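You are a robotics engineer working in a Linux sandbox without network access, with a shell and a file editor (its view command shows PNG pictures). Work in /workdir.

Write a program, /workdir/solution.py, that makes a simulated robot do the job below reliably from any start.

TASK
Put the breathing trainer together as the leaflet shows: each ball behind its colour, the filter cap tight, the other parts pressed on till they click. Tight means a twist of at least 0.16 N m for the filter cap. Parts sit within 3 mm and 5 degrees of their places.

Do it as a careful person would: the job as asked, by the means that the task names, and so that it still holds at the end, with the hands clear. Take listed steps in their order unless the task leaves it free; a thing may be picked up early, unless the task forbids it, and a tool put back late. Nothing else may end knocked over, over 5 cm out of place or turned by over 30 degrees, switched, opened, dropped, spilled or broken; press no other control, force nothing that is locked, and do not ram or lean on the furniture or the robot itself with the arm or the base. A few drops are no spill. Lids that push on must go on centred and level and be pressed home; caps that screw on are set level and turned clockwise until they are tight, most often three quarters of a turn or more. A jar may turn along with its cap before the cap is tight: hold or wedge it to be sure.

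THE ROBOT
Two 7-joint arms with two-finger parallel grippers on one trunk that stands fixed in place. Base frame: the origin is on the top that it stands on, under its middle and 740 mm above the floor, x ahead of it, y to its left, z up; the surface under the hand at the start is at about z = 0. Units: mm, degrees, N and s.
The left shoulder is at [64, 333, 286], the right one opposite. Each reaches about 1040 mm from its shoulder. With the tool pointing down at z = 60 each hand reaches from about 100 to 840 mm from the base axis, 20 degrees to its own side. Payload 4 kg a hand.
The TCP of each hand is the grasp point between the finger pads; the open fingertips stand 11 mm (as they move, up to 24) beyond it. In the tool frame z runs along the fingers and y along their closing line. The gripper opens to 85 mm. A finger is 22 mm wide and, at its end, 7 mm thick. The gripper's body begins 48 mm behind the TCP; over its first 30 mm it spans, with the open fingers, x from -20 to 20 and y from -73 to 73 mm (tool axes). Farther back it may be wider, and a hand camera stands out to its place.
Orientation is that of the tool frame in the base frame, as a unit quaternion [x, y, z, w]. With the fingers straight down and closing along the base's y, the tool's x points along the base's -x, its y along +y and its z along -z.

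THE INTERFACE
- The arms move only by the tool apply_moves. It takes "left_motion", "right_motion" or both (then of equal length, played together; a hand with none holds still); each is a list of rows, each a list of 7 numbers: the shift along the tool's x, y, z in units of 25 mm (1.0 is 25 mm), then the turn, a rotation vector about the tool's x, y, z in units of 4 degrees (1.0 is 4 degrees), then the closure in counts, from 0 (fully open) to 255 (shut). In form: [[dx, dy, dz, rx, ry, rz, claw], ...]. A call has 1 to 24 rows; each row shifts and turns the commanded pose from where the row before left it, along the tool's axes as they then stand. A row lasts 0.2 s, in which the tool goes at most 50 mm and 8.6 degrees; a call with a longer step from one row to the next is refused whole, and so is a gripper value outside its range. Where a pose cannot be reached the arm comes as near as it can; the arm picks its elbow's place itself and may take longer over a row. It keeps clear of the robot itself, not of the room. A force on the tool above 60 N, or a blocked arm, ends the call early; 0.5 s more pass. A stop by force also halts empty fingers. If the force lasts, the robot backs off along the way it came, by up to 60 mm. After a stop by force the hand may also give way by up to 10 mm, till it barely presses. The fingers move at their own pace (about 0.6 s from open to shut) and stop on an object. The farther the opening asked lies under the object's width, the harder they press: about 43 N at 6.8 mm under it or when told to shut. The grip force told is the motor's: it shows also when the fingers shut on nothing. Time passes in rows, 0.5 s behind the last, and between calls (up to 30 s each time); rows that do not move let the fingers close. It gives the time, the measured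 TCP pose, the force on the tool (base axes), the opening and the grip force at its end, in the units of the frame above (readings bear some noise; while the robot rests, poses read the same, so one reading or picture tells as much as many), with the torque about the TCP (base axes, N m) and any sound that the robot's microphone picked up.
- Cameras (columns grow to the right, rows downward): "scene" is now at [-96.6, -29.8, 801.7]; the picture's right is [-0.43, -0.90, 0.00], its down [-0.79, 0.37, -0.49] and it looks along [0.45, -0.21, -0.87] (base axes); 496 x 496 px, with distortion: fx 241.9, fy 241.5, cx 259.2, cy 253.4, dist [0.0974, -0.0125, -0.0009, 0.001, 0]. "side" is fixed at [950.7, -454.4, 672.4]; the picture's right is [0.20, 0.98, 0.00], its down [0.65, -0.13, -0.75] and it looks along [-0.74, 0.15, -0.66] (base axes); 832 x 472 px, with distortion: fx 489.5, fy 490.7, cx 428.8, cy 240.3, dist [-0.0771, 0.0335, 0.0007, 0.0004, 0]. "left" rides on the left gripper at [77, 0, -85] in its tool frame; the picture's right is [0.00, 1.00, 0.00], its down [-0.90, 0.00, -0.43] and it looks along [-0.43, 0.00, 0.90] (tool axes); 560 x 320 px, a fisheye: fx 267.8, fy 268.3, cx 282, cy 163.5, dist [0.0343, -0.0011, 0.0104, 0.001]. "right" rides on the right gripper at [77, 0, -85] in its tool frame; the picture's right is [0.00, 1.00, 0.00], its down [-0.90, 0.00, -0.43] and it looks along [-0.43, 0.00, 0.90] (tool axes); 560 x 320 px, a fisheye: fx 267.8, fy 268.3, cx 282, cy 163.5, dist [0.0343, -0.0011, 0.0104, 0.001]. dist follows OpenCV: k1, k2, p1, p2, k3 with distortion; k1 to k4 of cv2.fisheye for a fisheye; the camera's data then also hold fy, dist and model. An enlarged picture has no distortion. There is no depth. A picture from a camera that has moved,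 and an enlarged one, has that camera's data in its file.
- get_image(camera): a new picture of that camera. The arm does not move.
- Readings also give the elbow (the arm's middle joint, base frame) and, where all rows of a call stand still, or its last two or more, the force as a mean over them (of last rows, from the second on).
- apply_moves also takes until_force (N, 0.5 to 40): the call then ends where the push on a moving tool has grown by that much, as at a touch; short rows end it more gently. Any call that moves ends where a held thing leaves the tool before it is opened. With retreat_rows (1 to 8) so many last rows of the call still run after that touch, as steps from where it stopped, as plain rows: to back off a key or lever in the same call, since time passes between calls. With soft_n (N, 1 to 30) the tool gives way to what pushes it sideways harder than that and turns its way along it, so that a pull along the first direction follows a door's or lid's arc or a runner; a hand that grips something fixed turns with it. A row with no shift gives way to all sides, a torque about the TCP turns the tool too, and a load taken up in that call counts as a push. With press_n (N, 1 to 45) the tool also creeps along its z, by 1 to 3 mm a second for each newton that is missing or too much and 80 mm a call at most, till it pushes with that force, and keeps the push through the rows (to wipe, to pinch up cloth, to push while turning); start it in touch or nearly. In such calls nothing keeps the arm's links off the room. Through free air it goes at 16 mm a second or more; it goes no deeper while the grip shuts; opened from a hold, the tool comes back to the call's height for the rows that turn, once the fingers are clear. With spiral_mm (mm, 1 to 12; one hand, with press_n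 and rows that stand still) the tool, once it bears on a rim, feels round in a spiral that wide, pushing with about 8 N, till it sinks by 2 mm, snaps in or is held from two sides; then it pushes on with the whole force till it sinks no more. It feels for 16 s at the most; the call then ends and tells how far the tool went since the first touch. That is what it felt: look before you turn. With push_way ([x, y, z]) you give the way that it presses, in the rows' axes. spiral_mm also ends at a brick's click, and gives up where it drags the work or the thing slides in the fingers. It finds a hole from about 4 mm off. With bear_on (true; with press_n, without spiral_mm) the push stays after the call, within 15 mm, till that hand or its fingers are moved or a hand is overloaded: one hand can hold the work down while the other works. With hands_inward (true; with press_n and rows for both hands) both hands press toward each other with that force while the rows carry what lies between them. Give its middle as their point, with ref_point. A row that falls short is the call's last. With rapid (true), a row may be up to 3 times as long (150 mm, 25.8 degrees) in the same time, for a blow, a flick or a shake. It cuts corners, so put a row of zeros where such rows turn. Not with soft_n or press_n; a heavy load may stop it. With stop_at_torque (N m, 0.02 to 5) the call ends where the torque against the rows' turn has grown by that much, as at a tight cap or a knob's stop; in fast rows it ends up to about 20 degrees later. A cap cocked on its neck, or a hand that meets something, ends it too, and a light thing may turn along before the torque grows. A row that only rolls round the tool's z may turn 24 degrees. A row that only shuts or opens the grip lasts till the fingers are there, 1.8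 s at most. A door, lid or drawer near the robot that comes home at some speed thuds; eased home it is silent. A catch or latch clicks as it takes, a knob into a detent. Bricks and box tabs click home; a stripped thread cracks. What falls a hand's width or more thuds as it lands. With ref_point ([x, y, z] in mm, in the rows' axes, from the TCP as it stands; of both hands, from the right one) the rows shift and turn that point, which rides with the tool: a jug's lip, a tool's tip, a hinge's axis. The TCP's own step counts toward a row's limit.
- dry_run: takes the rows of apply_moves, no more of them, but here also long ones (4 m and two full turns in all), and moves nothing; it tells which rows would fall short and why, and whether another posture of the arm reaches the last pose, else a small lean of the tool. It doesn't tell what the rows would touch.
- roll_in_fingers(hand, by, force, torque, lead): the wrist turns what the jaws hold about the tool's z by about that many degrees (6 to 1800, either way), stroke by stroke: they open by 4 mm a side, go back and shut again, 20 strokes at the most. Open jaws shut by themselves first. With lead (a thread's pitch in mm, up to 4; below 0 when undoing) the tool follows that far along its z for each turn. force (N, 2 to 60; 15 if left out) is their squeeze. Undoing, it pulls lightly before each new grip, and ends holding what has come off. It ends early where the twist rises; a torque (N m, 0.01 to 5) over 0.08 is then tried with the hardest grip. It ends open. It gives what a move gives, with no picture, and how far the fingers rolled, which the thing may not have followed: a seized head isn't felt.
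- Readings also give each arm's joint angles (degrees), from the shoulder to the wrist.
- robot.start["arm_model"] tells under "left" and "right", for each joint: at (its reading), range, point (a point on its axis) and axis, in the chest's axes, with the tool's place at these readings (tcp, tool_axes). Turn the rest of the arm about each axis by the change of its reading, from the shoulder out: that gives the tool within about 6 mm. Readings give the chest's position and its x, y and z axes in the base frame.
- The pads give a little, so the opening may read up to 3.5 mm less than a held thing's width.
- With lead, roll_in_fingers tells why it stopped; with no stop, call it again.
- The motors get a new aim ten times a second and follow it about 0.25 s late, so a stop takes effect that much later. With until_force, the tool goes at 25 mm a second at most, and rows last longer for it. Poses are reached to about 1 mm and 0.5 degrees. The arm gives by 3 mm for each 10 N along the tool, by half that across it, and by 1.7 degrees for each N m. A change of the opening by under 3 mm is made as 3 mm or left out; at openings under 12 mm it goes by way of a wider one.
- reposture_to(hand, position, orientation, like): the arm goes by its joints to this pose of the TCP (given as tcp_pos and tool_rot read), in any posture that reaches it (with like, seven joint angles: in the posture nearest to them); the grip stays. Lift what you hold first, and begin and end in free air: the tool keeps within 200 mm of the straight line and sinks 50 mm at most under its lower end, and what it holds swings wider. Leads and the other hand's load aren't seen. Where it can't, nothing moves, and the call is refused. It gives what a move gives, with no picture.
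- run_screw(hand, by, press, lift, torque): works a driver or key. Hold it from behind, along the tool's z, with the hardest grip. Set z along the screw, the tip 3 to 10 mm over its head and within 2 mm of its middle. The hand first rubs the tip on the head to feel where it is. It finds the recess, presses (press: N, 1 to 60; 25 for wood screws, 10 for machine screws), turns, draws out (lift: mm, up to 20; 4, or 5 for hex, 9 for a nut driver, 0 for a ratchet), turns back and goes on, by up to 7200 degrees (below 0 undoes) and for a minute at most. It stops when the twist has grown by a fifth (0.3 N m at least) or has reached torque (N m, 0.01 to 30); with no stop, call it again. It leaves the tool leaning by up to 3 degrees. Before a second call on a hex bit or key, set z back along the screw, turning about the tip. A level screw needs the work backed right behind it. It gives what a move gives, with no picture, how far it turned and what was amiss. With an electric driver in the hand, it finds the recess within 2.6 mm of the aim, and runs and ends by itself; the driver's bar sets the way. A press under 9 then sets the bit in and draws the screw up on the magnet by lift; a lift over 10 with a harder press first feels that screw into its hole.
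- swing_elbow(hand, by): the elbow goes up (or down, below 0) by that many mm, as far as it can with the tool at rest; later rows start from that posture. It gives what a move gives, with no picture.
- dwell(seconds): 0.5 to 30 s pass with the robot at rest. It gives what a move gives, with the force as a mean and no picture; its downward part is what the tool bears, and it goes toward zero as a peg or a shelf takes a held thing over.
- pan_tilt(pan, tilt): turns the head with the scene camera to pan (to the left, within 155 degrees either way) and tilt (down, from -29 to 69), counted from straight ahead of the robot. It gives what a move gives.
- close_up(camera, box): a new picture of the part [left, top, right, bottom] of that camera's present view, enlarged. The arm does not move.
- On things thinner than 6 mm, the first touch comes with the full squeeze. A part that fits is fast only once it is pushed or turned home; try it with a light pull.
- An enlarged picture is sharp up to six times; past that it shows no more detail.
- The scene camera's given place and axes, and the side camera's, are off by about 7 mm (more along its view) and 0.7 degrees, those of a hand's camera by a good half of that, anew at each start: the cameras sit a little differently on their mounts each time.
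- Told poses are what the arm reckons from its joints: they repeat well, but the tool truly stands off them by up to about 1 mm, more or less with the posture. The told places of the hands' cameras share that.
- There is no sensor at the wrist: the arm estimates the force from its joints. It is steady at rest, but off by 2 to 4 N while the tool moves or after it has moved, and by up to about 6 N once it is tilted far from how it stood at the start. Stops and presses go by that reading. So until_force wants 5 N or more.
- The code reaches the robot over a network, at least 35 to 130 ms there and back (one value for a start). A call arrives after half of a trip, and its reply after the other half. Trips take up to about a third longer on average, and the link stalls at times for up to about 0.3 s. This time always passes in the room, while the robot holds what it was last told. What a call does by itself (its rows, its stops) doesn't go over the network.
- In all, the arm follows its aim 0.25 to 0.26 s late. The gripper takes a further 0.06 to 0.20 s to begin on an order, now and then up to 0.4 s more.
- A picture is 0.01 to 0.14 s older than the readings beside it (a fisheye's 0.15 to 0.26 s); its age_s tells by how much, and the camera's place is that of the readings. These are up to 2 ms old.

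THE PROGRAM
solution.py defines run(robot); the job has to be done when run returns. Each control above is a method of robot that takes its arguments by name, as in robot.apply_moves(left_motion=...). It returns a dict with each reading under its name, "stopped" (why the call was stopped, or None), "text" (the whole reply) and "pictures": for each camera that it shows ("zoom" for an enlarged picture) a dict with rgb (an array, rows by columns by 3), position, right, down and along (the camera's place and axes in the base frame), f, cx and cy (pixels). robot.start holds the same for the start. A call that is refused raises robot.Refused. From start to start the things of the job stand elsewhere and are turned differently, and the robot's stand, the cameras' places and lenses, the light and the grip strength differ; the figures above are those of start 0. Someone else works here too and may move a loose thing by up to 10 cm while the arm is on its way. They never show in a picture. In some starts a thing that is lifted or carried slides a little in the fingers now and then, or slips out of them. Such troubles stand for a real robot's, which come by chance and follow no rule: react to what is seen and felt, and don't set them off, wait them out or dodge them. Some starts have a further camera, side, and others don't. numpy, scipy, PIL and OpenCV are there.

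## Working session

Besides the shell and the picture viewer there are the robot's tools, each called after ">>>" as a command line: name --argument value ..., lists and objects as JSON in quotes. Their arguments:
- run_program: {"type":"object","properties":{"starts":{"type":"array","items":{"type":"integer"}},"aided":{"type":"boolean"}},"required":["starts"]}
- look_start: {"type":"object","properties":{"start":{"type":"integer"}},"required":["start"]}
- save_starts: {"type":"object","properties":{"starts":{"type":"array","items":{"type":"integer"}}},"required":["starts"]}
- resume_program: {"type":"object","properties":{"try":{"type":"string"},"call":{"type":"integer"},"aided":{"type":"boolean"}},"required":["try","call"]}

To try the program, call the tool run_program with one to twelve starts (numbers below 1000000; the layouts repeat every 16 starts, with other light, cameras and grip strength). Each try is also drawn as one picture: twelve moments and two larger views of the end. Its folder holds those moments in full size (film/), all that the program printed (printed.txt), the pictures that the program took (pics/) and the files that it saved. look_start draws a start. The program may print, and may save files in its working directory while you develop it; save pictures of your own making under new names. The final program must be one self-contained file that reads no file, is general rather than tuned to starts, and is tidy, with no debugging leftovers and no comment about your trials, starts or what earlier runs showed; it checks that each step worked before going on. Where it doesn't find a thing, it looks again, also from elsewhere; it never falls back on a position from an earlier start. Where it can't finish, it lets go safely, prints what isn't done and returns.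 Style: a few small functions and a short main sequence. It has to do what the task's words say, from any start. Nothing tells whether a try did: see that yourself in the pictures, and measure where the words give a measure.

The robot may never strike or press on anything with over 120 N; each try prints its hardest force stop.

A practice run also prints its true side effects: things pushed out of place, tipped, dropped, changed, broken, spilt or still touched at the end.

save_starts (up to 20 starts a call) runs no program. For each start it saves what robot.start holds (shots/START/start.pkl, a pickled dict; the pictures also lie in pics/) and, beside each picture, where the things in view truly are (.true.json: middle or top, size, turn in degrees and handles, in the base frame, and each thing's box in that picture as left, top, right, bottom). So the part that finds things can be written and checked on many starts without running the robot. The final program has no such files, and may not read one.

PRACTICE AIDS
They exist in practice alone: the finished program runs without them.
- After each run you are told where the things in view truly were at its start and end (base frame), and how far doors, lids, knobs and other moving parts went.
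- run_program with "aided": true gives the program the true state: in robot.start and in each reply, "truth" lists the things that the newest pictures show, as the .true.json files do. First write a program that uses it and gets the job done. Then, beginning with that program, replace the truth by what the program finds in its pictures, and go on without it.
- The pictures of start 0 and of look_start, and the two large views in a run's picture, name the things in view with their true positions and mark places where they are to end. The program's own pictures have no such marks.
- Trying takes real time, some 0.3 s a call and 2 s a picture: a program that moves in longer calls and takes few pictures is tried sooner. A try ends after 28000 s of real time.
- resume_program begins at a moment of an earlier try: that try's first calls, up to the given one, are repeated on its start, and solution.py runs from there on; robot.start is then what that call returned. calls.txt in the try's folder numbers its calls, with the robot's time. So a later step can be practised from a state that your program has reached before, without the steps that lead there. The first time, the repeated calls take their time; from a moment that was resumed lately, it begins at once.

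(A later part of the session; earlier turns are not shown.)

```bash
cd /workdir && cat arm.py && cat dev.py
```

```text
# ---------------------------------------------------------------- the arm

SHOULDER = {'left': np.array([60., 330., 286.]), 'right': np.array([60., -330., 286.])}
UPPER_ARM, FOREARM, WRIST, PALM = 420.8, 314.3, 309.5, -44
CAMERA = np.array([77., 0., -85.])
CAMERA_AXES = np.array([[0, 1, 0], [-.903, 0, -.43], [-.43, 0, .903]])
Load = namedtuple('Load', 'foot axes hang balls')


def tool_axes(heading, lean):
    """The tool pointing down with its camera toward the heading, its wrist leaning that way too."""
    h, a = flat(heading + 0. * lean), np.radians(lean + 0. * heading)[..., None]
    x, z = np.cos(a) * h - np.sin(a) * UP, -np.sin(a) * h - np.cos(a) * UP
    return np.stack([x, np.cross(z, x), z], -1)


def tip_length(width):
    return np.sqrt(57.15 ** 2 - (width / 2 - 4.9) ** 2) - 32.8


def finger_balls(width):
    """The fingers as balls (x, y, z, radius) in the tool's frame."""
    w, tip = width / 2, tip_length(width)
    balls = [(x, w + 3.5, tip - d, 3.6) for x in (-7.5, 0, 7.5) for d in (3.6, 10, 17)]
    balls += [(x, w + 6, tip - d, 6.5) for x in (-5, 5) for d in (24, 32)] + [(0, w + 12, tip - 45, 15), (0, w / 2 + 33, -42, 16)]
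    return np.vstack([balls, np.multiply(balls, [1, -1, 1, 1])])


BODY_BALLS = np.array(
    [(x, side * y, z, r) for side in (-1, 1) for x, y, z, r in ((0, 53, -64, 20), (0, 22, -68, 20), (60, 25, -155, 26))]
    + [(0, 0, -68, 20), (78, 0, -93, 26), (-47, 0, -85, 22), (-47, 0, -105, 22), (0, 0, -112, 42), (0, 0, -140, 42)]
    + [(0, 0, z, 48) for z in (-180, -220, -265, -310)])


def rod_gap(P, a, b, radius):
    t = (dot(P - a, b - a) / dot(b - a, b - a)).clip(0, 1)
    return norm(P - a - t[..., None] * (b - a)) - radius


def robot_gap(P):
    """The distance of points from the robot's shoulders, its head and the pole that bears it."""
    fixed = [solid(0, 335, 50, *s[:2]) for s in SHOULDER.values()]
    fixed += [solid(0, 70, 55), solid(0, 130, 5, hx=70, hy=25), solid(700, 870, 85, -135)]
    return np.min([gap(P, s) for s in fixed] + [rod_gap(P, UP * 120, np.array([-170, 0, 700]), 35)], 0)


class Hand:
    name = 'hand'

    def __init__(self, robot, side):
        self.robot, self.side, self.shoulder = robot, side, SHOULDER[side]
        self.claw, self.clicks, self.load = 0, 0, None
        self.note(robot.start)

    def note(self, reply):
        self.p, self.R = np.array(reply[self.side + '_tcp_pos']), Rot.from_quat(reply[self.side + '_tool_rot']).as_matrix()
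        self.width, self.joints = reply[self.side + '_width'], reply[self.side + '_joint angles']
        self.stopped, self.short, self.dropped = reply['stopped'], 'out of reach' in reply['text'], 'left the tool' in reply['text']
        heard = ' '.join(line for line in reply['text'].splitlines() if line.startswith('heard'))
        self.clicks += heard.count('snap') - heard.count('pop')

    def move(self, p, R=None, step=45., **how):
        """Moves through one pose or several, and tells whether it came to the last."""
        rows, p0, R0 = [], self.p, self.R
        for p1, R1 in zip(np.reshape(p, (-1, 3)), np.reshape(self.R if R is None else R, (-1, 3, 3))):
            w = Rot.from_matrix(R0.T @ R1).as_rotvec(degrees=True)
            n = int(max(norm(p1 - p0) / step, norm(w) / 8.5) + .999)
            rows += [[*((p1 - p0) @ R0 @ turn(w * i / n) / n / 25), *(w / n / 4), self.claw] for i in range(n)]
            p0, R0 = p1, R1
        self.send(rows, **how)
        return not self.stopped and norm(self.p - p0) < 6

    def rise(self, by):
        """Goes straight up; a second time if the first only took a push off."""
        goal = self.p + UP * max(0, by)
        if not self.move(goal) and not self.stopped:
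            self.move(goal)

    def send(self, rows, **how):
        for i in range(0, len(rows), 24):
            self.note(self.robot.apply_moves(**{self.side + '_motion': np.array(rows[i:i + 24]).tolist()}, **how))
            if self.stopped or self.short:
                break

    def still(self, rows=1, **how):
        self.send([[0, 0, 0, 0, 0, 0, self.claw]] * rows, **how)

    def pushing(self, force):
        return dict(press_n=force, push_way=(-UP @ self.R).tolist())

    def push(self, force, spot):
        """Presses down, and takes back the hand's sideways drift from a spot."""
        back = (spot - self.p) * [1, 1, 0] @ self.R / 25
        self.send([[*shift, 0, 0, 0, self.claw] for shift in (back, 0 * back, 0 * back)], **self.pushing(force))

    def grip(self, width):
        self.claw = int(np.clip(255 * (1 - width / 85), 0, 255))
        self.still(2)

    def let_go(self):
        self.load = None
        self.grip(self.width + 13)

    def hold(self, part):
        """Notes how a part sits in the fingers, in the tool's frame: its foot and axes, how low it can hang, and balls round its ends."""
        ends, axes = (part.at(np.outer([0, part.height], UP)) - self.p) @ self.R, self.R.T @ part.R
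        balls = [[*(end + side * part.shapes[0][5] * axes[:, 0]), 18] for end in ends for side in (-1, 1)]
        self.load = Load(ends[0], axes, norm(ends).max(), balls)

    def hides(self, P, eye):
        balls = finger_balls(self.width)
        centres = self.p + balls[:, :3] @ self.R.T - eye
        along = centres @ unit(P - eye).T
        return ((norm(centres)[:, None] ** 2 - along ** 2 < (balls[:, 3:] + .5) ** 2) & (along < norm(P - eye))).any(0)

    def joint_room(self, p, R):
        """How far poses are from the arm's limits with its elbow up, and where the elbow is."""
        wrist = p - WRIST * R[..., 2]
        reach, way = norm(wrist - self.shoulder), unit(wrist - self.shoulder)
        along = ((UPPER_ARM ** 2 - FOREARM ** 2 + reach ** 2) / (2 * reach)).clip(-UPPER_ARM, UPPER_ARM)[..., None]
        elbow = self.shoulder + way * along + unit(UP - way * way[..., 2:]) * np.sqrt(UPPER_ARM ** 2 - along ** 2)
        fore = unit(wrist - elbow)
        bend = np.degrees(np.arccos(dot(fore, R[..., 2]).clip(-1, 1)))
        roll = np.degrees(np.abs(np.arctan2(dot(fore, R[..., 1]), dot(fore, R[..., 0]))))
        inward = np.degrees(np.arcsin(dot(np.cross(fore, R[..., 2]), unit(np.cross(UP, way))).clip(-1, 1)))
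        return np.min([reach - 246, 725 - reach, 2 * (114 - bend), 2 * (inward - 5), 168 - roll], 0), elbow

    def cost(self, p, R, width, things):
        """Grows as poses near the arm's limits, the robot, the table or the things; up to about 10 is safe."""
        balls = np.vstack([finger_balls(width), BODY_BALLS, *(self.load.balls if self.load else [])])
        P, radius = p[..., None, :] + np.einsum('...ij,kj->...ki', R, balls[:, :3]), balls[:, 3]
        room, elbow = self.joint_room(p, R)
        own = np.minimum(robot_gap(P), rod_gap(P, self.shoulder, elbow[..., None, :], 48)) - radius
        rest = np.min([thing.gap(P) - radius for thing in things] + [(P[..., 2] - radius) * 10 + 20], 0)
        return 10 * np.exp([-room / 8, (8 - own.min(-1)) / 6, (3 - rest.min(-1)) / 3]).sum(0)

    def polar(self, p, R):
        """A pose as the wrist's bearing and distance from the shoulder, the height, the wrist's roll and the lean."""
        wrist, heading = p - WRIST * R[:, 2] - self.shoulder, bearing(R[:, 1]) + 90
        lean = np.degrees(np.arcsin(-R[:, 2] @ flat(heading)))
        return np.array([bearing(wrist), norm(wrist[:2]), p[2], wrap(heading - bearing(wrist)), lean])

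    def arc(self, a, b):
        """Poses from one polar pose to another."""
        n = int(max(np.abs(b - a) * [(a[1] + b[1]) / 4500, 1 / 40, 1 / 40, 0, 1 / 7]) + abs((b - a)[[0, 3]].sum()) / 7.5) + 2
        q = np.linspace(a, b, n)
        R = tool_axes(q[:, 0] + q[:, 3], q[:, 4])
        p = self.shoulder + flat(q[:, 0]) * q[:, 1:2] + WRIST * R[..., 2]
        return np.c_[p[:, :2], q[:, 2]], R

    def route(self, p, R, floor, things):
        """The poses of a safe way round the shoulder to a point over p: at the height floor, or else higher or tucked in."""
        routes = []
        for extra, tucked in product(range(0, 250, 50), (False, True)):
            a, b = (self.polar(q + UP * max(0, floor + extra - q[2]), axes) for q, axes in ((self.p, self.R), (p, R)))
            corners = [a, *[np.r_[c[0], min(c[1], 300), c[2:]] for c in (a, b) if tucked], b]
            way, turns = map(np.concatenate, zip(*map(self.arc, corners, corners[1:])))
            routes.append((self.cost(way, turns, self.width, things).max() + extra / 50 + 4 * tucked, way, turns))
        return min(routes, key=lambda route: route[0])[1:]

    def travel(self, p, R, floor, things):
        """Goes up, over and down to a pose. Where the way is barred it goes back along it."""
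        way, turns = self.route(p, R, floor, things)
        if self.move(way, turns):
            return self.move(p, R, step=30)
        passed = (norm(way - self.p) + 200 * norm(turns - self.R).max(-1)).argmin()
        if not self.dropped:
            self.move(way[:passed][::-1], turns[:passed][::-1])
        return False

    def untwist(self):
        """Rises and takes the joints back to the plain posture with the elbow up."""
        self.rise(360 - self.p[2])
        way = np.clip(bearing(self.p - self.shoulder), -60, 60)
        R = tool_axes(way, np.clip(self.polar(self.p, self.R)[4], -20, 20))
        with suppress(self.robot.Refused):
            self.note(self.robot.reposture_to(
                hand=self.side, position=(self.shoulder * [1, 1, 0] + flat(way) * 300 + UP * 380).tolist(),
                orientation=Rot.from_matrix(R).as_quat().tolist(), like=[-np.sign(self.shoulder[1]) * way, 10, 0, 90, 0, 85, 0]))

    def park(self):
        start = self.polar(self.p + UP * max(0, 320 - self.p[2]), self.R)
        self.move(*self.arc(start, np.array([np.clip(start[0], -30, 30), 290, 470, *start[3:]])))


# ---- development logging
import re as _re, time as _time, json as _json, traceback as _tb, pickle as _pk
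np.set_printoptions(precision=1, suppress=True, linewidth=200)
_L = {}
def _log(*a):
    print(*a, file=_L['f'], flush=True)
_NAME = {'trainer base': 'base', 'top bridge': 'bridge', 'air filter': 'filter', 'clear tube': 'tube', 'air pipe': 'pipe', 'ribbed connector': 'connector'}
def _err(t):
    T = [u for u in _L.get('truth') or [] if _NAME.get(u['name'], u['name']) == t.name]
    if not T: return ''
    c = t.middle(); u = min(T, key=lambda u: norm(c - u['centre']))
    return f"err{c - u['centre']} tilt{u['tilt']}"
class _Robot:
    def __init__(s, r): s.r, s.start, s.Refused, s.n = r, r.start, r.Refused, 0
    def __getattr__(s, k):
        def call(**a):
            r = getattr(s.r, k)(**a); s.n += 1
            if k == 'close_up':
                _L['truth'] = r.get('truth'); j = _L['job']; h = j.hand
                _L['meta'].append(dict(tag=_L.get('tag'), truth=r.get('truth'), p=h and h.p.tolist(), R=h and h.R.tolist(), w=h and h.width, mount=j.mount.tolist(), n=s.n))
                _json.dump(_L['meta'], open('meta.json', 'w'))
            if k == 'apply_moves':
                side = 'left' if 'left_motion' in a else 'right'
                extra = [l[:150] for l in r['text'].split('\n') if l and not _re.match(r'(t:|left_|right_|chest|head|(left|right) joints allow)', l)]
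                how = {k: v for k, v in a.items() if k not in (side + '_motion', 'push_way')}
                if how or extra:
                    _log(f"      #{s.n} t{r['t']}", np.array(r[side + '_tcp_pos']), 'w', r[side + '_width'], r[side + '_grasp_force'], 'F', np.array(r[side + '_ft_force']), 'Tz', r[side + '_ft_torque'][2], *[f'{k}={v}' for k, v in how.items()], *extra)
            return r
        return call
def _wrap(owner, name, show):
    old = owner[name] if isinstance(owner, dict) else getattr(owner, name)
    def new(*a, **k):
        out = old(*a, **k); m = show(out, *a)
        if m: _log(m)
        return out
    owner.__setitem__(name, new) if isinstance(owner, dict) else setattr(owner, name, new)
def _lean(R): return f'H{wrap(bearing(R[:, 1]) + 90):.0f} L{np.degrees(np.arcsin(-R[:, 2] @ flat(bearing(R[:, 1]) + 90))):.0f}'
def _cand(o, v, n, *a):
    s, t = max(o + [(0, None)], key=lambda f: f[0])
    return s > .4 and f"    #{_L['r'].n} cand {n}{' LYING' * t.lying} {s:.2f} {t.middle()} {t.yaw():.0f} T{t.tilt():.0f} {_err(t)}"
_wrap(globals(), 'candidates', _cand)
_wrap(Job, 'take', lambda o, j, part, R: (part.lying or not o) and f'  take {part.name} lying {part.lying} at {part.middle()} held {part.held_at:.0f} {_lean(R)} {o}')
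_wrap(Job, 'put_down', lambda o, j, p, R: f'  put {p} {_lean(R)}')
_wrap(globals(), 'calibrate', lambda o, *a: f'  mount {o[0].round(2).tolist()} misfit {o[1]:.1f}')
_wrap(globals(), 'showing', lambda o, v, t, *a: f"    #{_L['r'].n} conf {t.name} {o:.2f} q{_L['q']:.2f} {t.p} {t.yaw():.1f} T{t.tilt():.0f} {_err(t)}")
_align = align
def align(view, things, *a):
    t = things[0]; p = t.p; q = _align(view, things, *a); h = _L['job'].hand; _L['q'] = q
    if h and h.load and t.name != 'base' and len(a[1]) == 4:
        fw = np.cross(h.R[:, 1], UP); d = t.p - p
        _log(f'    inhand{a[2]} {t.name} q{q:.2f} fwd {d @ fw:.1f} side {d @ h.R[:, 1]:.1f} z {d[2]:.1f} pitch {np.degrees(t.R[:, 2] @ fw):.1f} {_err(t)}')
    return q
_wrap(Job, 'plan', lambda o, j, part, seat, k: f'  plan {part.name} {_lean(o[0])} -> {_lean(o[1])} cost {j.hand.cost(grasp_point(part.p, o[0], part.name), o[0], GRIPS[part.name].width + 14, j.things(but=part)):.1f}')
_wrap(Job, 'stroke', lambda o, *a: f'  stroke {_lean(o[0])} span {8 * len(o) - 8}')
_wrap(Job, 'aim', lambda o, *a: f'  aim {o and o[0]}')
_wrap(Job, 'ball_inside', lambda o, *a: f'  ball inside {o}')
_wrap(Hand, 'untwist', lambda o, *a: '  UNTWIST')
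_wrap(Job, 'find_base', lambda o, *a: '  FIND_BASE')
_wrap(Job, 'search', lambda o, j, n, *a: f'  SEARCH {n} T{j.loose[-1].tilt():.0f} {_err(j.loose[-1])}')
_wrap(globals(), 'agreement', lambda o, v, t: f'    agree {o:.2f} {t.middle()} {t.yaw():.0f} T{t.tilt():.0f}')
_wrap(Job, 'regrip', lambda o, j, *a: '  REGRIP')
_wrap(Job, 'press_top', lambda o, *a: '  PRESS_TOP')
_wrap(Hand, 'travel', lambda o, h, p, R, *a: f'  TRAVEL MISS {h.p} {p} {_lean(R)} J{np.round(h.joints).astype(int)}' if norm(h.p - p) > 5 else f'      @ {h.p.round()} {_lean(R)} J{np.round(h.joints).astype(int)}')
_fit = Job.fit
def _f(j, name, seat):
    _L['tag'] = name; _log(f"== {name} #{_L['r'].n} cpu {_time.process_time():.0f}"); _fit(j, name, seat)
Job.fit = _f
_DROP = ['filter', 'bridge', 'dust cap', *TUBE_X]
_rng = np.random.default_rng()
_pick = Job.pick
_FLIP = {'bridge': [110], 'dust cap': [90, 180]}
def _p(j, name, seat):
    if _L.get('todo') and name in _FLIP and _rng.random() < .6:
        _L.update(todo=None, drop='flip', rest=None); keep = LANDINGS[name]
        try:
            for t in _FLIP[name]:
                part = j.nearest(name, j.base.p); part.lying = True; LANDINGS[name] = {t: 0}; j.rescue(part, [])
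        finally: LANDINGS[name] = keep
        _log('  DEV FLIPPED'); _L['rest'] = None
    out = _pick(j, name, seat)
    if _L.pop('todo', None): _L['arm'] = 1 + (_rng.random() < .22)
    return out
Job.pick = _p
_send = Hand.send
def _s(h, rows, **how):
    if _L.get('arm') and h.load and np.abs(np.array(rows)[:, :6]).sum() > 0:
        _L['arm'] -= 1
        if not _L['arm']:
            rows = np.array(rows, float); k = _rng.integers(min(4, len(rows)), len(rows) + 1); rows = rows[:k]; R = h.R
            w = _rng.normal(size=3) * [1, 1, 0]; rows[-2:, 3:6] = unit(w) * 2.1 * _rng.random() * (k > 3)
            rows[-2:, 6] = max(0, h.claw - 66)
            _send(h, rows.tolist()); h.still(2); h.stopped, h.dropped = 'dev', True
            _L['drop'] = _L['job'].base.local(h.p).round(); _L['rest'] = None; _log('  DEV DROP', _L['drop'])
            return
    _send(h, rows, **how)
Hand.send = _s
_look = Job.look
def _lk(j, *a):
    v = _look(j, *a)
    if _L.get('drop') is not None and _L.get('rest') is None:
        for u in _L.get('truth') or []:
            if _NAME.get(u['name'], u['name']) == _L['tag'] and not any(t.name == _L['tag'] and norm(t.middle() - u['centre']) < 8 for t in _L['known']):
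                _L['rest'] = f"{j.base.local(np.array(u['centre'])).round()} tilt {u['tilt']}"; _log('  RESTS', u['centre'], _L['rest'])
    return v
Job.look = _lk
if _DROP:
    def _f2(j, name, seat):
        need = {'connector': 'filter cap', 'mouthpiece': 'connector', 'dust cap': 'mouthpiece', 'bridge': 'tube', 'tube': 'tube', **{b: 'tube' for b in TUBE_X}}
        bad = _L.setdefault('bad', set())
        if need.get(name) in bad: bad.add(name); return
        _L.update(todo=name in _DROP, drop=None, known=[copy(t) for t in j.things()]); n, res = _L['r'].n, 'ok'
        try: _f(j, name, seat)
        except Stuck as e: _log('  STUCK', e); j.finish(); res = str(e); bad.add(name)
        _log('DROPSUM', name, f'#{n}-{_L["r"].n}', 'from', _L['drop'], 'rests', _L.get('rest'), '->', res)
    Job.fit = _f2
_FORCE_TOP = ()
_press = Job.press
def _pr(j, home, most, clicks):
    if not (j.hand.load and _L['tag'] in _FORCE_TOP): _press(j, home, most, clicks)
Job.press = _pr
_init = Job.__init__
def _i(j, r): _init(j, r); _L['job'] = j
Job.__init__ = _i
_run = run
def run(robot):
    _L.update(f=open('log.txt', 'w'), meta=[], r=_Robot(robot), tag='start')
    try: _run(_L['r'])
    except Exception: _log(_tb.format_exc()); print(_tb.format_exc()[-600:])
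    with suppress(Exception):
        j = _L['job']; _L['tag'] = 'end'; j.view_of(j.base.p + UP * 60, 330, 260, 0, -5, 190)
        print('tilts', [(t['name'], t['tilt']) for t in _L['truth'] if t['tilt'] and 'ball' not in t['name'] and t['name'] != 'leaflet'])
    _log('END clicks', _L['job'].hand.clicks, 'cpu', _time.process_time()); print('clicks', _L['job'].hand.clicks)
```

```bash
cd /workdir && cat job.py
```

```text
# ---------------------------------------------------------------- the job

# The part's width, the fingertips' height over its foot, how far it slides on,
# how far a light push may leave it proud, and the opening for pressing on its top.
Grip = namedtuple('Grip', 'width tips entry proud top', defaults=(0, 0, 0))
GRIPS = {
    'filter': Grip(22, 13, 10, 5.5), 'filter cap': Grip(39, 9, 22, 4), 'tube': Grip(32, 75, 10, 7, 44), 'pipe': Grip(19, 75, 10, 7),
    'bridge': Grip(38, 10, 8, 5), 'connector': Grip(23, 22, 12, 9), 'mouthpiece': Grip(18, 24, 10, 8.5), 'dust cap': Grip(24, 3, 12, 7),
    **{ball: Grip(25, 5, 0, 3) for ball in TUBE_X}}
STEPS = [  # the leaflet's order, with the place on the base where each part's foot is brought
    ('filter', (58, -28, 24)), ('filter cap', (58, -28, 26)),
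    *[('tube', (x, 26, 20)) for x in TUBE_X.values()], *[(ball, (x, 26, 122)) for ball, x in TUBE_X.items()],
    ('pipe', (62, 26, 20)), ('bridge', (0, 26, 117)),
    ('connector', (58, -28, 52)), ('mouthpiece', (58, -28, 92)), ('dust cap', (58, -28, 114))]
THREAD_TURN, THREAD_DEPTH = 1080, 6
# The tilts at which a fallen part may be put down, each with how many more times it then has to be handled.
# The bridge, let go on its end a little past upright, sinks onto its plugs.
LANDINGS = {
    'bridge': {70: 0, 180: 1}, 'dust cap': {0: 0, 90: 1, 180: 2},
    **{name: {0: 0, 180: 0, 90: 1} for name in ('filter', 'tube', 'pipe')},
    **{name: {0: 0, 90: 1} for name in ('filter cap', 'connector', 'mouthpiece')}}


class Stuck(Exception):
    pass


def grasp_point(foot, R, name):
    """Where the TCP is when the tool, with axes R, holds an upright part."""
    width, tips = GRIPS[name][:2]
    return foot + UP * (tips + 11 * np.abs(R[..., 2, 0]) - 8 * R[..., 2, 2])[..., None] - R[..., 2] * (tip_length(width) - 8)


def grasp_of(part, R):
    """The same for a part as it rests; a fallen one is pinched on its axis, with the fingertips just clear of what bears it."""
    if not part.lying:
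        return grasp_point(part.p, R, part.name)
    x, y, z = part.at(UP * part.held_at)
    tips = max(z - 11, part.middle()[2] - part.span(UP) / 2 + 2.5, 2.5)
    return grasp_point(np.array([x, y, tips - GRIPS[part.name].tips]), R, part.name)


def cheapest(options):
    return min(options, key=lambda option: option[0])


class Job:
    def __init__(self, robot):
        self.robot, self.hand, self.mount, self.wood = robot, None, np.zeros(6), WOOD
        self.base, self.built, self.loose, self.cleared, self.taken_at = None, [], [], [], None

    def things(self, but=None):
        return [thing for thing in [self.base, *self.built, *self.loose] if thing is not but]

    # Looking

    def look_round(self):
        """Finds the base and the leaflet with the head, and gives the job to the nearer hand."""
        camera = self.robot.start['pictures']['scene']
        box = [int(c + side * .6 * camera['f']) for side in (-1, 1) for c in (camera['cx'], camera['cy'])]
        for pan in (None, -25, 25, 0, -55, 55):
            if pan is not None:
                self.robot.pan_tilt(pan=pan, tilt=52)
            view = View(self.robot.close_up(camera='scene', box=box)['pictures']['zoom'])
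            self.base = self.base or spot(view, 'base', np.array([300, 0, 0]), 700)
            leaflet = self.base and spot(view, 'leaflet', self.base.p, 450)
            if leaflet:
                self.loose.append(leaflet)
                break
        if not self.base:
            raise Stuck('I cannot see the base')
        sides = ['left', 'right'][::1 if self.base.p[1] > 0 else -1]
        self.hand = Hand(self.robot, sides[0])
        idle = Hand(self.robot, sides[1])
        idle.park()
        self.loose.append(Thing('idle hand', idle.p))

    def look(self, at, size):
        """An enlarged picture from the hand's camera, size mm wide at that point."""
        hand = self.hand
        hand.still()
        camera = self.robot.start['pictures'][hand.side]
        ray, limit = CAMERA_AXES @ ((at - hand.p) @ hand.R - CAMERA), np.array(camera['rgb'].shape[1::-1])
        middle = [camera['cx'], camera['cy']] + camera['f'] * np.arctan2(norm(ray[:2]), ray[2]) * unit(ray[:2])
        box = middle.clip(20, limit - 20) + np.array([[-1], [1]]) * camera['f'] * np.arctan(size / 2 / norm(ray))
        reply = self.robot.close_up(camera=hand.side, box=box.clip(0, limit).astype(int).ravel().tolist())
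        return View(reply['pictures']['zoom'], hand.R, self.mount, self.wood)

    def view_of(self, at, distance, size, side, lean, floor):
        """Takes the camera to that distance from a point, about side degrees round from straight beyond it, and looks."""
        hand = self.hand
        headings, leans = np.meshgrid(np.arange(0, 360, 15.), np.arange(-46, 30, 5.))
        R = tool_axes(headings, leans)
        ray = R @ [-.27, 0, .963]
        p = at - ray * distance - R @ CAMERA
        sight = at - ray[..., None, :] * np.linspace(40, distance, 10)[:, None]
        cost = hand.cost(p, R, 85, self.things()) + (floor - p[..., 2]).clip(0) + (60 - robot_gap(sight).min(-1)).clip(0) / 10
        cost += (wrap(headings - bearing(at - hand.shoulder) - side) / 40) ** 2 + ((leans - lean) / 8) ** 2
        best = np.unravel_index(cost.argmin(), cost.shape)
        self.travel(p[best], R[best], max(floor, 190))
        return self.look(at, size)

    def travel(self, p, R, floor=190):
        """Takes the hand to a pose, with its load clear of the tall parts, and tells whether it got there."""
        hand = self.hand
        floor = max(floor, 165 + hand.load.hang) if hand.load else floor
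        there = hand.travel(p, R, floor, self.things())
        if there and abs(hand.joints[0]) < 150:
            return True
        if hand.stopped and (hand.load or not hand.dropped):
            return False
        if not hand.stopped:
            hand.untwist()
        return hand.travel(p, R, floor, self.things())

    def calibrate(self):
        """Learns how the hand's camera sits on its mount and how it sees the table's colour.
        Starts over if the views of the base do not agree."""
        for guess in (0, 14, -14):
            views, self.mount = {}, np.r_[guess * CAMERA_AXES[2], 0, 0, 0]
            for distance, side, lean in ((460, -90, -15), (240, -100, 0), (240, 0, 0), (240, 100, 0), (420, 90, -15)):
                view = self.view_of(self.base.p + UP * 20, distance, 230, side, lean, 135)
                seen = spot(view, 'base', self.base.p, 40, least=.25)
                if not seen:
                    self.find_base()
                    continue
                views[view] = view.project(seen.p)
                self.base, (self.mount, misfit) = seen, calibrate(views, seen, self.mount)
                if misfit > 2.5:
                    break
            if len(views) > 3 and misfit <= 2.5:
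                self.wood = WOOD + np.median([np.median(view.colours, (0, 1)) for view in views], 0)
                return
        raise Stuck('I cannot get a steady view of the base')

    def sweep(self, near=None):
        """Views of the table: round a point first, then all round the shoulder, from two sides in turn."""
        shoulder = self.hand.shoulder * [1, 1, 0]
        inward = -np.sign(shoulder[1])
        spots = [(shoulder + r * flat(inward * angle), side * inward) for r, angle, side in (
            (220, 110, -30), (250, 60, 30), (240, 0, 0), (230, -55, 0), (420, -38, 90), (470, -8, -90), (380, 75, 90), (420, 30, -110))]
        spots += [(at + 40 * flat(100. * i), side + (70 if side <= 0 else -150)) for i, (at, side) in enumerate(spots)]
        if near is not None:
            spots = [(near, 0), (near, 90)] + sorted(spots, key=lambda s: norm(s[0] - near))
        for at, side in spots:
            yield self.view_of(at * [1, 1, 0] + UP * 30, 460, 400, side, 10, 290)

    def search(self, name, near):
        """Finds a part that fell or was moved; a find counts only if a look from another side bears it out."""
        for first in self.sweep(near):
            for guess in islice(fallen(first, name, first.eye, 600, self.things()), 2):
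                at = guess.middle()
                side = wrap(bearing(first.eye - at) - bearing(at - self.hand.shoulder))
                second = self.view_of(at, 330, 230, side - 80 * np.sign(side), 5, 200)
                found = [(agreement((first, second), part), part) for part in fallen(second, name, at, 40, self.things())]
                part = max([(.42 if name in VIVID else .62, None)] + found, key=lambda f: f[0])[1]
                if part:
                    return self.loose.append(part)
        raise Stuck('I cannot find the ' + name)

    def find_base(self):
        for view in self.sweep(self.base.p):
            seen = spot(view, 'base', view.eye, 600, self.loose)
            if seen:
                displace([self.base, *self.built], np.r_[seen.p - self.base.p, UP * wrap(2 * (seen.yaw() - self.base.yaw())) / 2], self.base.p)
                return
        raise Stuck('I cannot find the base')

    def follow_base(self, view, in_front):
        """Brings the base's place up to date and tells how far it moved; if it is not in the view, looks for it."""
        was, shown = self.base.p, [self.base] + [part for part in self.built if part.name not in TUBE_X]
        hidden = [part for part in self.built if part.name in TUBE_X]
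        align(view, shown, in_front, np.vstack([ON_TABLE * 5, np.eye(6)[2] * .3]), 8, hidden)
        if showing(view, self.base, self.built + in_front) > .4:
            return norm(self.base.p - was)
        self.find_base()
        return np.inf

    def survey(self):
        """Finds all the loose parts."""
        names = sorted([name for name, _ in STEPS], key=list(TINTS).index)
        for view in self.sweep():
            for name in list(names):
                part = spot(view, name, view.eye, 600, self.things())
                if part:
                    self.loose.append(part)
                    names.remove(name)
            if not names:
                break
        for name in names:
            self.search(name, self.base.p)
        balls = np.array([part.p for part in self.loose if part.name in TUBE_X])
        self.loose.append(Thing('rest', balls.mean(0) * [1, 1, 0], bearing(balls[0] - balls[1])))

    # Handling

    def plan(self, part, seat, tried):
        """The tool's axes for taking a part and for setting it on, with one lean for both so that it stays upright.
        It shuns the headings tried before."""
        hand, width, things = self.hand, GRIPS[part.name].width, self.things(but=part)
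        leans, keyed = np.arange(-35, 36, 5.)[:, None], part.name == 'bridge'
        headings = part.yaw() + np.arange(0, 360, 180 if keyed else 10)
        axes = [tool_axes(headings + by, leans) for by in (0, self.base.yaw() - part.yaw())]
        take, put = (hand.cost(grasp_point(foot, R, part.name), R, width + 14, things)
                     for foot, R in zip((part.p, self.base.at(seat)), axes))
        take = take + sum(3 * near ** 2 + near for old in tried for near in [flat(headings) @ flat(bearing(old[:, 0]))])
        cost = take[:, :, None] + put[:, None] + ((leans / 10) ** 2 * (1 + (leans < 0)))[..., None] + keyed * 1e6 * (1 - np.eye(len(headings)))
        lean, i, j = np.unravel_index(cost.argmin(), cost.shape)
        return axes[0][lean, i], axes[1][lean, j]

    def resight(self, part):
        """Looks at a part below the hand, brings its place up to date and tells how far it was off."""
        was, others = part.middle(), self.things(but=part)
        view = self.look(was, 200 if part.name == 'bridge' or part.lying else 130)
        share = align(view, [part], others + [self.hand], np.eye(6)[:3] * 5 if part.name in TUBE_X else freedom(part), 8)
        if share * showing(view, part, others + [self.hand]) > .11:
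            return norm((part.middle() - was)[:2])
        self.loose.remove(part)
        self.loose += filter(None, [spot(view, part.name, was, 110, others)])
        return np.inf

    def take(self, part, R):
        """Comes down on a part and grips it, provided that it stays where it was seen."""
        hand = self.hand
        narrow, wide = (15, part.span(R[:, 1])) if part.lying else [GRIPS[part.name].width] * 2
        hand.claw = int(255 - 3 * (wide + 16))
        if not self.travel(grasp_of(part, R) + UP * 70, R) or self.resight(part) > 4:
            return False
        if hand.move(grasp_of(part, R), R, until_force=15) and (part.lying or self.resight(part) < 3):
            hand.grip(narrow - 8)
            if narrow - 4 < hand.width < wide + 2:
                self.loose.remove(part)
                self.cleared.append(part.middle())
                self.taken_at = hand.p, hand.R
                part.p = part.p - hand.R[:, 1] * dot(part.middle() - hand.p, hand.R[:, 1])
                hand.hold(part)
                return True
            hand.grip(wide + 16)
        hand.rise(70)
        return False

    def put_down(self, p, R):
        """Lowers the held part to the table at that pose of the tool, lets go and backs off."""
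        hand = self.hand
        if self.travel(p + UP * 20, R):
            hand.move(p - UP * 8, R, until_force=6)
        hand.let_go()
        hand.move(hand.p - hand.R[:, 2] * 70)

    def effort(self, p, R, width):
        """The cost of coming straight down to poses and backing off them, with the fingers open for that width."""
        return sum(self.hand.cost(p + by, R, width + 16, self.things()) for by in (0, 200 * UP, -70 * R[..., 2]))

    def free_spots(self, near):
        """Roomy spots on the table, between the places where things stand or stood."""
        known = np.array([thing.p for thing in self.things() if thing.p[2] < 25] + self.cleared)
        spots = (.45 * (known + known[:, None]) + .1 * self.base.p).reshape(-1, 3)
        spots = np.unique((spots / 30).round(), axis=0) * [30, 30, 0]
        room = np.min([robot_gap(spots)] + [thing.gap(spots + UP * 10) for thing in self.things()], 0)
        return spots[np.argsort(norm(spots - near) / 15 - room.clip(0, 90))[:20]]

    def pinches(self, part):
        """The ways to pinch a fallen part, across or lengthwise: the cost, the part as pinched and the tool's axes."""
        for by, lean in product(range(0, 360, 90), (-50, -35, -20, 0, 15, 30, 40)):
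            R, ways = tool_axes(part.yaw() + by, lean), []
            for off_middle in [0] if by % 180 else np.linspace(-.5, .5, 7):
                held = copy(part)
                held.held_at = part.height * (.5 + off_middle)
                ways.append((self.effort(grasp_of(held, R), R, part.span(R[:, 1])) + (3 * off_middle) ** 4, held, R))
            if part.span(R[:, 1]) < 60:
                yield cheapest(ways)

    def landing(self, part, R, tilt, spots):
        """The best way to put down at that tilt a part that was taken with axes R: the cost, the tool's pose and the spot."""
        options, others = [(np.inf,)], [thing for thing in self.things() if norm(thing.p - part.p) > 0]
        for then in (Thing(part.name, np.zeros(3), yaw, tilt) for yaw in range(0, 360, 20)):
            p1, R1, R2 = spots + then.at(part.local(grasp_of(part, R))), then.R @ part.R.T @ R, tool_axes(then.yaw(), 40)
            if R1[2, 2] > -.3 or abs(R1[2, 1]) > .25:
                break
            body = spots + UP * 10 + np.linspace(-.5, .5, 5)[:, None, None] * flat(then.yaw()) * then.span(flat(then.yaw()))
            room = np.min([thing.gap(body).min(0) for thing in others], 0) - then.half[1]
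            cost = self.effort(p1, R1, part.span(R[:, 1])) + 10 * np.exp(2 - room / 4) + np.arange(len(spots)) / 20
            if LANDINGS[part.name][tilt]:
                cost += 15 * LANDINGS[part.name][tilt] + self.effort(spots + grasp_of(then, R2), R2, then.span(R2[:, 1]))
            options.append((cost.min(), p1[cost.argmin()], R1, spots[cost.argmin()]))
        return cheapest(options)

    def rescue(self, part, tried):
        """Stands a fallen part up by leaning over it; where there is no room for that, lays it down in a handier way."""
        spots, options = self.free_spots(part.p), [(np.inf,)]
        for (cost, held, R), tilt in product(self.pinches(part), LANDINGS[part.name]):
            cost += 15 * sum(norm(R - old).max() < .2 for old in tried)
            if cost < 60:
                more, *landing = self.landing(held, R, tilt, spots)
                options.append((cost + more, held.held_at, R, *landing))
        if cheapest(options)[0] == np.inf:
            raise Stuck(f'the {part.name} lies where I cannot take it')
        _, part.held_at, R, p1, R1, spot = cheapest(options)
        tried.append(R)
        if self.take(part, R):
            self.put_down(p1, R1)
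            self.search(part.name, spot)

    def pick(self, name, seat):
        """Takes an upright part, and returns it with the tool's axes for setting it on."""
        last, tried = self.base.p, []
        for _ in range(12):
            if not self.nearest(name, last):
                self.search(name, last)
            part = self.nearest(name, last)
            last = part.p
            if part.lying:
                self.rescue(part, tried)
                continue
            R, R_seat = self.plan(part, seat, tried)
            if self.take(part, R):
                return part, R_seat
            tried.append(R)
        raise Stuck('I cannot get hold of the ' + name)

    def nearest(self, name, to):
        return min([part for part in self.loose if part.name == name], key=lambda part: (part.lying, norm(part.p - to)), default=None)

    def holding(self, part):
        """Whether the part is still in the fingers; if so it is placed where they carry it."""
        hand = self.hand
        part.p, part.R = hand.p + hand.R @ hand.load.foot, hand.R @ hand.load.axes
        return hand.width > GRIPS[part.name].width - 5

    def regauge(self, view, part, doubt):
        """Corrects the held part's place; it counts as having slid only if that suits the picture better by doubt."""
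        hand, slid = self.hand, copy(part)
        free = np.vstack([np.eye(6)[:3] * 3, np.r_[0, 0, 0, hand.R[:, 1] * 2]])
        if align(view, [slid], [hand], free, 8) > align(view, [part], [hand], free / 5, 2) + doubt:
            part.p, part.R = slid.p, slid.R
        hand.hold(part)

    def aim(self, part, seat, R, doubt):
        """Brings the held part over its seat, looks at both, and returns the pose that seats it; None if it fell."""
        hand, over = self.hand, UP * (GRIPS[part.name].entry + 30)
        for _ in range(8):
            p, R = self.seating(part, seat, R)
            near = norm((p - hand.p)[:2]) < 10 and norm(R - hand.R).max() < .2
            there = hand.move(p + over, R) if near else self.travel(p + over, R)
            view = self.look(self.base.at(seat) / 2 + self.base.p / 2 + UP * 10, 320)
            if not self.holding(part):
                return None
            was = part.p
            self.regauge(view, part, doubt)
            if self.follow_base(view, [hand, part]) < 3 and norm(part.p - was) < 3 and there:
                return self.seating(part, seat, R)
        raise Stuck('I cannot line up the ' + part.name)

    def seating(self, part, seat, R):
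        """The tool's pose near the axes R at which the held part sits upright in its seat."""
        foot, axes = self.hand.load[:2]
        tilt = np.degrees(np.cross(R @ axes[:, 2], UP))
        R = turn(tilt * (norm(tilt) > 2.5 and part.name not in TUBE_X)) @ R
        if part.name == 'bridge':
            R = turn(UP * wrap(self.base.yaw() - bearing(R @ axes[:, 0]))) @ R
        return self.base.at(seat) - R @ foot, R

    def set_on(self, part, seat, R):
        """Slides the held part onto its seat with a light push and returns the hand's height when home; None if it fell."""
        hand, grip, clicks = self.hand, GRIPS[part.name], self.hand.clicks
        for attempt, doubt in enumerate((.19, .13, .05, .05, .05)):
            pose = self.aim(part, seat, R, doubt)
            if not pose:
                return None
            p, R = pose
            hand.move(p + UP * (grip.entry + 3 * (grip.entry > 0)), R, step=20)
            if grip.entry:
                feel = dict(spiral_mm=3 + attempt, **hand.pushing(16)) if attempt else hand.pushing(12)
                hand.still(8 + grip.entry // 2, **feel)
            if hand.clicks > clicks:
                return p[2]
            if not self.holding(part):
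                return None
            if -8 < hand.p[2] - p[2] < grip.proud or not self.lift_off(part):
                return p[2]
        raise Stuck(f'the {part.name} does not go on')

    def lift_off(self, part):
        """Lifts the held part from its seat and tells whether it came off; if the base comes up too, sets both down again."""
        hand, down, base, in_front = self.hand, self.hand.p, copy(self.base), [*self.built, self.hand, part]
        hand.rise(40)
        view = self.look(base.p + UP * 20, 320)
        if not self.holding(part):
            return True
        align(view, [base], in_front, ON_TABLE * 5, 8)
        if showing(view, base, in_front) > .4:
            return True
        hand.move(down, until_force=10)
        return False

    def release(self):
        self.hand.let_go()
        self.hand.rise(45)

    def press(self, home, most, clicks):
        """Pushes harder and harder on one spot, until the part clicks or the hand sinks past its home height."""
        hand, spot = self.hand, self.hand.p
        for force in range(most, 15, -4)[::-1]:
            if hand.clicks > clicks or hand.p[2] < home - 3:
                break
            hand.push(force, spot)

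    def over_top(self, part, opening):
        """The most upright pose that bears on a part's top: with the palm of the open hand, or with the shut fingertips."""
        headings, leans = np.meshgrid(part.yaw() + np.arange(0, 360, 10.), np.arange(0, 31, 3.))
        hand, R = self.hand, tool_axes(headings, leans)
        contact = R[..., 2] * PALM if opening else R[..., 2] * tip_length(0) + R[..., 0] * leans[..., None].clip(0, 9)
        p = part.p + UP * part.height - contact
        cost = hand.cost(p + UP * 4, R, opening, self.things(but=part)) + hand.cost(p - UP * 10, R, opening, []) + (leans / 2) ** 2
        best = np.unravel_index(cost.argmin(), cost.shape)
        return p[best], R[best]

    def press_top(self, part, clicks):
        """Looks where a part has got to, and presses it home from above."""
        hand, opening = self.hand, GRIPS[part.name].top
        clear = 75 if opening else 10
        p, R = self.over_top(part, opening)
        if not self.travel(p + UP * (clear + 30), R):
            return
        hand.grip(opening)
        self.follow_base(self.look(part.p / 2 + self.base.p / 2 + UP * 10, 320), [hand])
        p, R = self.over_top(part, opening)
        if self.travel(p + UP * clear, R) and hand.move(p + UP * 8, R, until_force=15):
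            hand.still(8, **hand.pushing(12))
            self.press(p[2] - 8, 45, clicks)
            if hand.clicks <= clicks:
                hand.move(hand.p - UP * 3, step=1)
        hand.grip(opening * 1.25)
        hand.rise(clear + 35)

    def regrip(self, part, seat, tried):
        """Grips a part on its seat from a side not yet tried, which sets it straight.
        Returns the hand's height when home; None if the part is not there."""
        hand, width, R = self.hand, GRIPS[part.name].width, self.plan(part, seat, tried)[0]
        p = grasp_of(part, R)
        hand.grip(width + 14)
        if self.travel(p + UP * 45, R) and hand.move(p + UP * 3, R, until_force=15):
            hand.grip(width - 8)
            if hand.width > width - 5:
                return p[2]
        self.release()
        return None

    def click_home(self, part, seat, home, clicks):
        """Presses the held part until it clicks: in the grip, on its top, and in a new grip. False if it fell off."""
        hand, R = self.hand, self.hand.R
        for attempt in range(4):
            if attempt:
                home, R = self.regrip(part, seat, [R]), hand.R
            if home is None:
                return False
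            self.press(home, 45, clicks)
            self.release()
            if hand.clicks <= clicks:
                self.press_top(part, clicks)
            if hand.clicks > clicks:
                return True
        raise Stuck(f'the {part.name} does not click')

    def stroke(self, foot):
        """The longest clockwise turn of the hand round the filter cap that takes little lean."""
        hand, best = self.hand, (np.inf, None)
        things = [thing for thing in self.things() if thing.name not in ('filter', 'filter cap')]
        for lean in np.arange(0, 33, 4.):
            R = tool_axes(bearing(foot - hand.shoulder) + np.arange(160, -161, -8.), lean)
            free = hand.cost(grasp_point(foot, R, 'filter cap'), R, 54, things) < 12
            run = max((run[free[run]] for run in np.split(np.arange(len(R)), np.flatnonzero(~free))), key=len)
            if len(run) > 3:
                best = min(best, (THREAD_TURN / 8 / (len(run) - 1) + (lean / 10) ** 2, R[run]), key=lambda b: b[0])
        if best[1] is None:
            raise Stuck('there is no room to turn the filter cap')
        return best[1]

    def tighten(self, cap, seat):
        """Turns the cap on, stroke by stroke, pressing the base to the table, until the twist stops it twice."""
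        hand, turned, R = self.hand, 0, self.stroke(cap.p)
        foot = lambda: self.base.at(seat - UP * THREAD_DEPTH * min(turned / THREAD_TURN, 1))
        while turned < THREAD_TURN + 400:
            yaw = self.base.yaw()
            hand.grip(53)
            if not self.travel(grasp_point(foot(), R[0], cap.name) + UP * 40, R[0], 90):
                break
            cap.p = foot()
            if self.follow_base(self.look(self.base.p + UP * 20, 230), [hand]) > 4:
                R = self.stroke(foot())
                continue
            turned += wrap(self.base.yaw() - yaw)
            hand.move(grasp_point(foot(), R[0], cap.name), R[0], step=20)
            hand.grip(31)
            hand.still(3, **hand.pushing(20))
            done, stops = 0, []
            while done < len(R) * 8 - 16 and len(stops) < 8:
                rest = R[int(done / 8 + 1.5):]
                P = grasp_point(foot(), rest, cap.name)
                twist = .3 if turned < THREAD_TURN + 100 else .2
                hand.move(np.c_[P[:, :2], hand.p[2] + 0 * P[:, 2]], rest, **hand.pushing(20), stop_at_torque=twist)
                done = (bearing(R[0, :, 1]) - bearing(hand.R[:, 1]) + 20) % 360 - 20
                if not hand.stopped:
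                    break
                stops.append(done)
                if len(stops) > 1 and stops[-1] - stops[-2] < 25 and turned + done > THREAD_TURN - 80:
                    cap.p = self.base.at(seat - UP * THREAD_DEPTH)
                    return
            if done < 10:
                break
            turned += done
        raise Stuck('the filter cap does not get tight')

    def ball_inside(self, ball):
        """Looks straight down the ball's tube."""
        ball.p = ball.p * [1, 1, 0] + UP * 30
        view = self.view_of(ball.p, 290, 100, 0, -16, 190)
        return np.percentile(off_colour(view.sample(ball.p + UP * 15 + 8 * flat(np.arange(0, 360, 10))), ball.name), 10) < 1.3

    def fit(self, name, seat):
        """Does one step of the leaflet."""
        hand, seat = self.hand, np.array(seat, float)
        for _ in range(4):
            part, R = self.pick(name, seat)
            clicks = hand.clicks
            home = self.set_on(part, seat, R)
            part = Thing(name, self.base.at(seat), self.base.yaw())
            self.built.append(part)
            if home is None:
                home = self.feel_for(part, seat)
            if home is not None and self.fasten(part, seat, home, clicks):
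                return
            self.built.remove(part)
            self.search(name, hand.p)
        raise Stuck(f'the {name} keeps falling')

    def feel_for(self, part, seat):
        """A part that fell over its seat may have dropped onto it. Returns the hand's height when home; None if it is not there."""
        hand = self.hand
        below = hand.p + hand.R @ hand.load.foot
        hand.load = None
        if norm((below - part.p)[:2]) > 25:
            return None
        return hand.p[2] if part.name in TUBE_X else self.regrip(part, seat, [])

    def fasten(self, part, seat, home, clicks):
        """Makes fast a part that the hand holds on its seat, lets it go and tells whether it stayed there."""
        if part.name in TUBE_X:
            self.release()
            return self.ball_inside(part)
        if part.name == 'filter':
            self.press(home + 4, 28, clicks)
        elif part.name == 'filter cap':
            self.release()
            self.tighten(part, seat)
        else:
            return self.click_home(part, seat, home, clicks)
        self.release()
        return True

    def finish(self):
        """Puts back whatever is still held, lets go and takes the hand clear."""
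        hand = self.hand
        if hand.load:
            self.put_down(*self.taken_at)
        hand.let_go()
        hand.rise(280 - hand.p[2])


def run(robot):
    job, left = Job(robot), list(STEPS)
    try:
        job.look_round()
        job.calibrate()
        job.survey()
        while left:
            job.fit(*left[0])
            left.pop(0)
    except (Stuck, robot.Refused) as why:
        print(f'Stopped: {why}. Not done: ' + ', '.join(name for name, _ in left))
    if job.hand:
        job.finish()
```

```bash
cd /workdir && cat ds.sh lg.sh sm.sh; sh ds.sh 046; ls runs | tail -8
```

```text
for d in runs/$1_*; do grep -a "DROPSUM\|Traceback" $d/log.txt | grep -av "from None" | sed "s/DROPSUM//; s/$/ (${d#runs/$1_start})/"; done | sort -s -k1,2 | tr -s ' ' | sed 's/\. / /g; s/\.\]/]/g' | cut -c1-170
grep -v '^      #.*Tz [-0-9.]* *\(until_force=15\|press_n=[0-9]*\)\? *$' runs/$1/log.txt | grep -v '^      @' | cut -c1-${W:-170}
for d in runs/$1_*; do c() { grep -a -c "$1" $d/log.txt; }; echo ${d#runs/} untw $(c UNTWIST) miss $(c "TRAVEL MISS") search $(c SEARCH) fb $(c FIND_BASE) ptop $(c PRESS_TOP) regrip $(c REGRIP) spiral $(c spiral) takefail $(c "  take ") ballin $(c "ball inside True") thud $(c thud) left $(c "left the tool"); done
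 bridge #336-338 from flip rests None -> the bridge lies where I cannot take it (151)
 bridge #412-539 from flip rests None -> I cannot find the bridge (152)
 bridge #415-417 from flip rests None -> the bridge lies where I cannot take it (153)
 bridge #486-607 from flip rests [-299 10 11] tilt 180 -> I cannot find the bridge (148)
 bridge #495-542 from [ 0 27 188] rests [ -5 122 11] tilt 0 -> ok (149)
 bridge #539-660 from [ 47 122 196] rests [ 78 102 10] tilt 180 -> I cannot find the bridge (150)
 dust cap #649-752 from flip rests [ 86 562 9] tilt 90 -> I cannot find the dust cap (148)
 dust cap #584-595 from flip rests None -> the dust cap lies where I cannot take it (149)
 dust cap #708-732 from flip rests [234 3 8] tilt 0 -> the dust cap lies where I cannot take it (150)
 dust cap #375-417 from [ 75 -57 194] rests [ 47 -75 8] tilt 0 -> ok (151)
 dust cap #579-581 from flip rests None -> the dust cap lies where I cannot take it (152)
 dust cap #455-457 from flip rests None -> the dust cap lies where I cannot take it (153)
 filter #49-119 from [ 62 -27 103] rests [259 12 11] tilt 90 -> ok (152)
 filter #49-151 from [ 72 -26 204] rests [ 820 -121 -652] tilt 92 -> I cannot find the filter (149)
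 filter #50-125 from [ 80 -115 204] rests [-24 -70 11] tilt 90 -> ok (153)
 filter #50-172 from [ 74 112 205] rests [195 82 11] tilt 90 -> ok (148)
 filter #55-92 from [ 89 -147 204] rests [ 172 -157 12] tilt 180 -> ok (151)
 filter #56-121 from [ 59 -23 206] rests [137 37 11] tilt 90 -> ok (150)
 green ball #449-468 from [ 25 28 182] rests [26 24 43] tilt 88 -> ok (148)
 green ball #436-455 from [ 30 31 184] rests [26 28 43] tilt 9 -> ok (149)
 green ball #399-501 from [-27 17 294] rests [ -288 -1034 -729] tilt 64 -> I cannot find the green ball (150)
 green ball #276-317 from [-150 92 195] rests [-71 190 13] tilt 114 -> ok (151)
 green ball #369-390 from [ 30 22 183] rests [26 27 43] tilt 37 -> ok (152)
 green ball #353-392 from [-103 95 195] rests [-118 94 13] tilt 28 -> ok (153)
 red ball #392-410 from [-62 29 195] rests [-59 25 43] tilt 23 -> ok (148)
 red ball #326-345 from [-52 31 184] rests [-58 26 43] tilt 24 -> ok (149)
 red ball #317-357 from [-138 -120 248] rests [-131 -110 13] tilt 9 -> ok (150)
 red ball #218-237 from [-52 31 184] rests [-57 26 43] tilt 43 -> ok (151)
 red ball #258-328 from [-244 97 197] rests [164 72 13] tilt 87 -> ok (152)
 red ball #268-308 from [-108 54 197] rests [-122 51 13] tilt 23 -> ok (153)
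 yellow ball #410-449 from [-207 -7 193] rests [-197 -1 13] tilt 132 -> ok (148)
 yellow ball #345-436 from [-226 117 196] rests [-682 -429 -727] tilt 142 -> I cannot find the yellow ball (149)
 yellow ball #357-399 from [-200 -180 345] rests [-200 -180 12] tilt 40 -> ok (150)
 yellow ball #237-276 from [-76 83 197] rests [-84 88 13] tilt 41 -> ok (151)
 yellow ball #328-369 from [-80 132 345] rests [-74 134 13] tilt 24 -> ok (152)
 yellow ball #308-353 from [-223 111 197] rests [159 96 13] tilt 96 -> ok (153)
045_start146
045_start148
046_start148
046_start149
046_start150
046_start151
046_start152
046_start153
```

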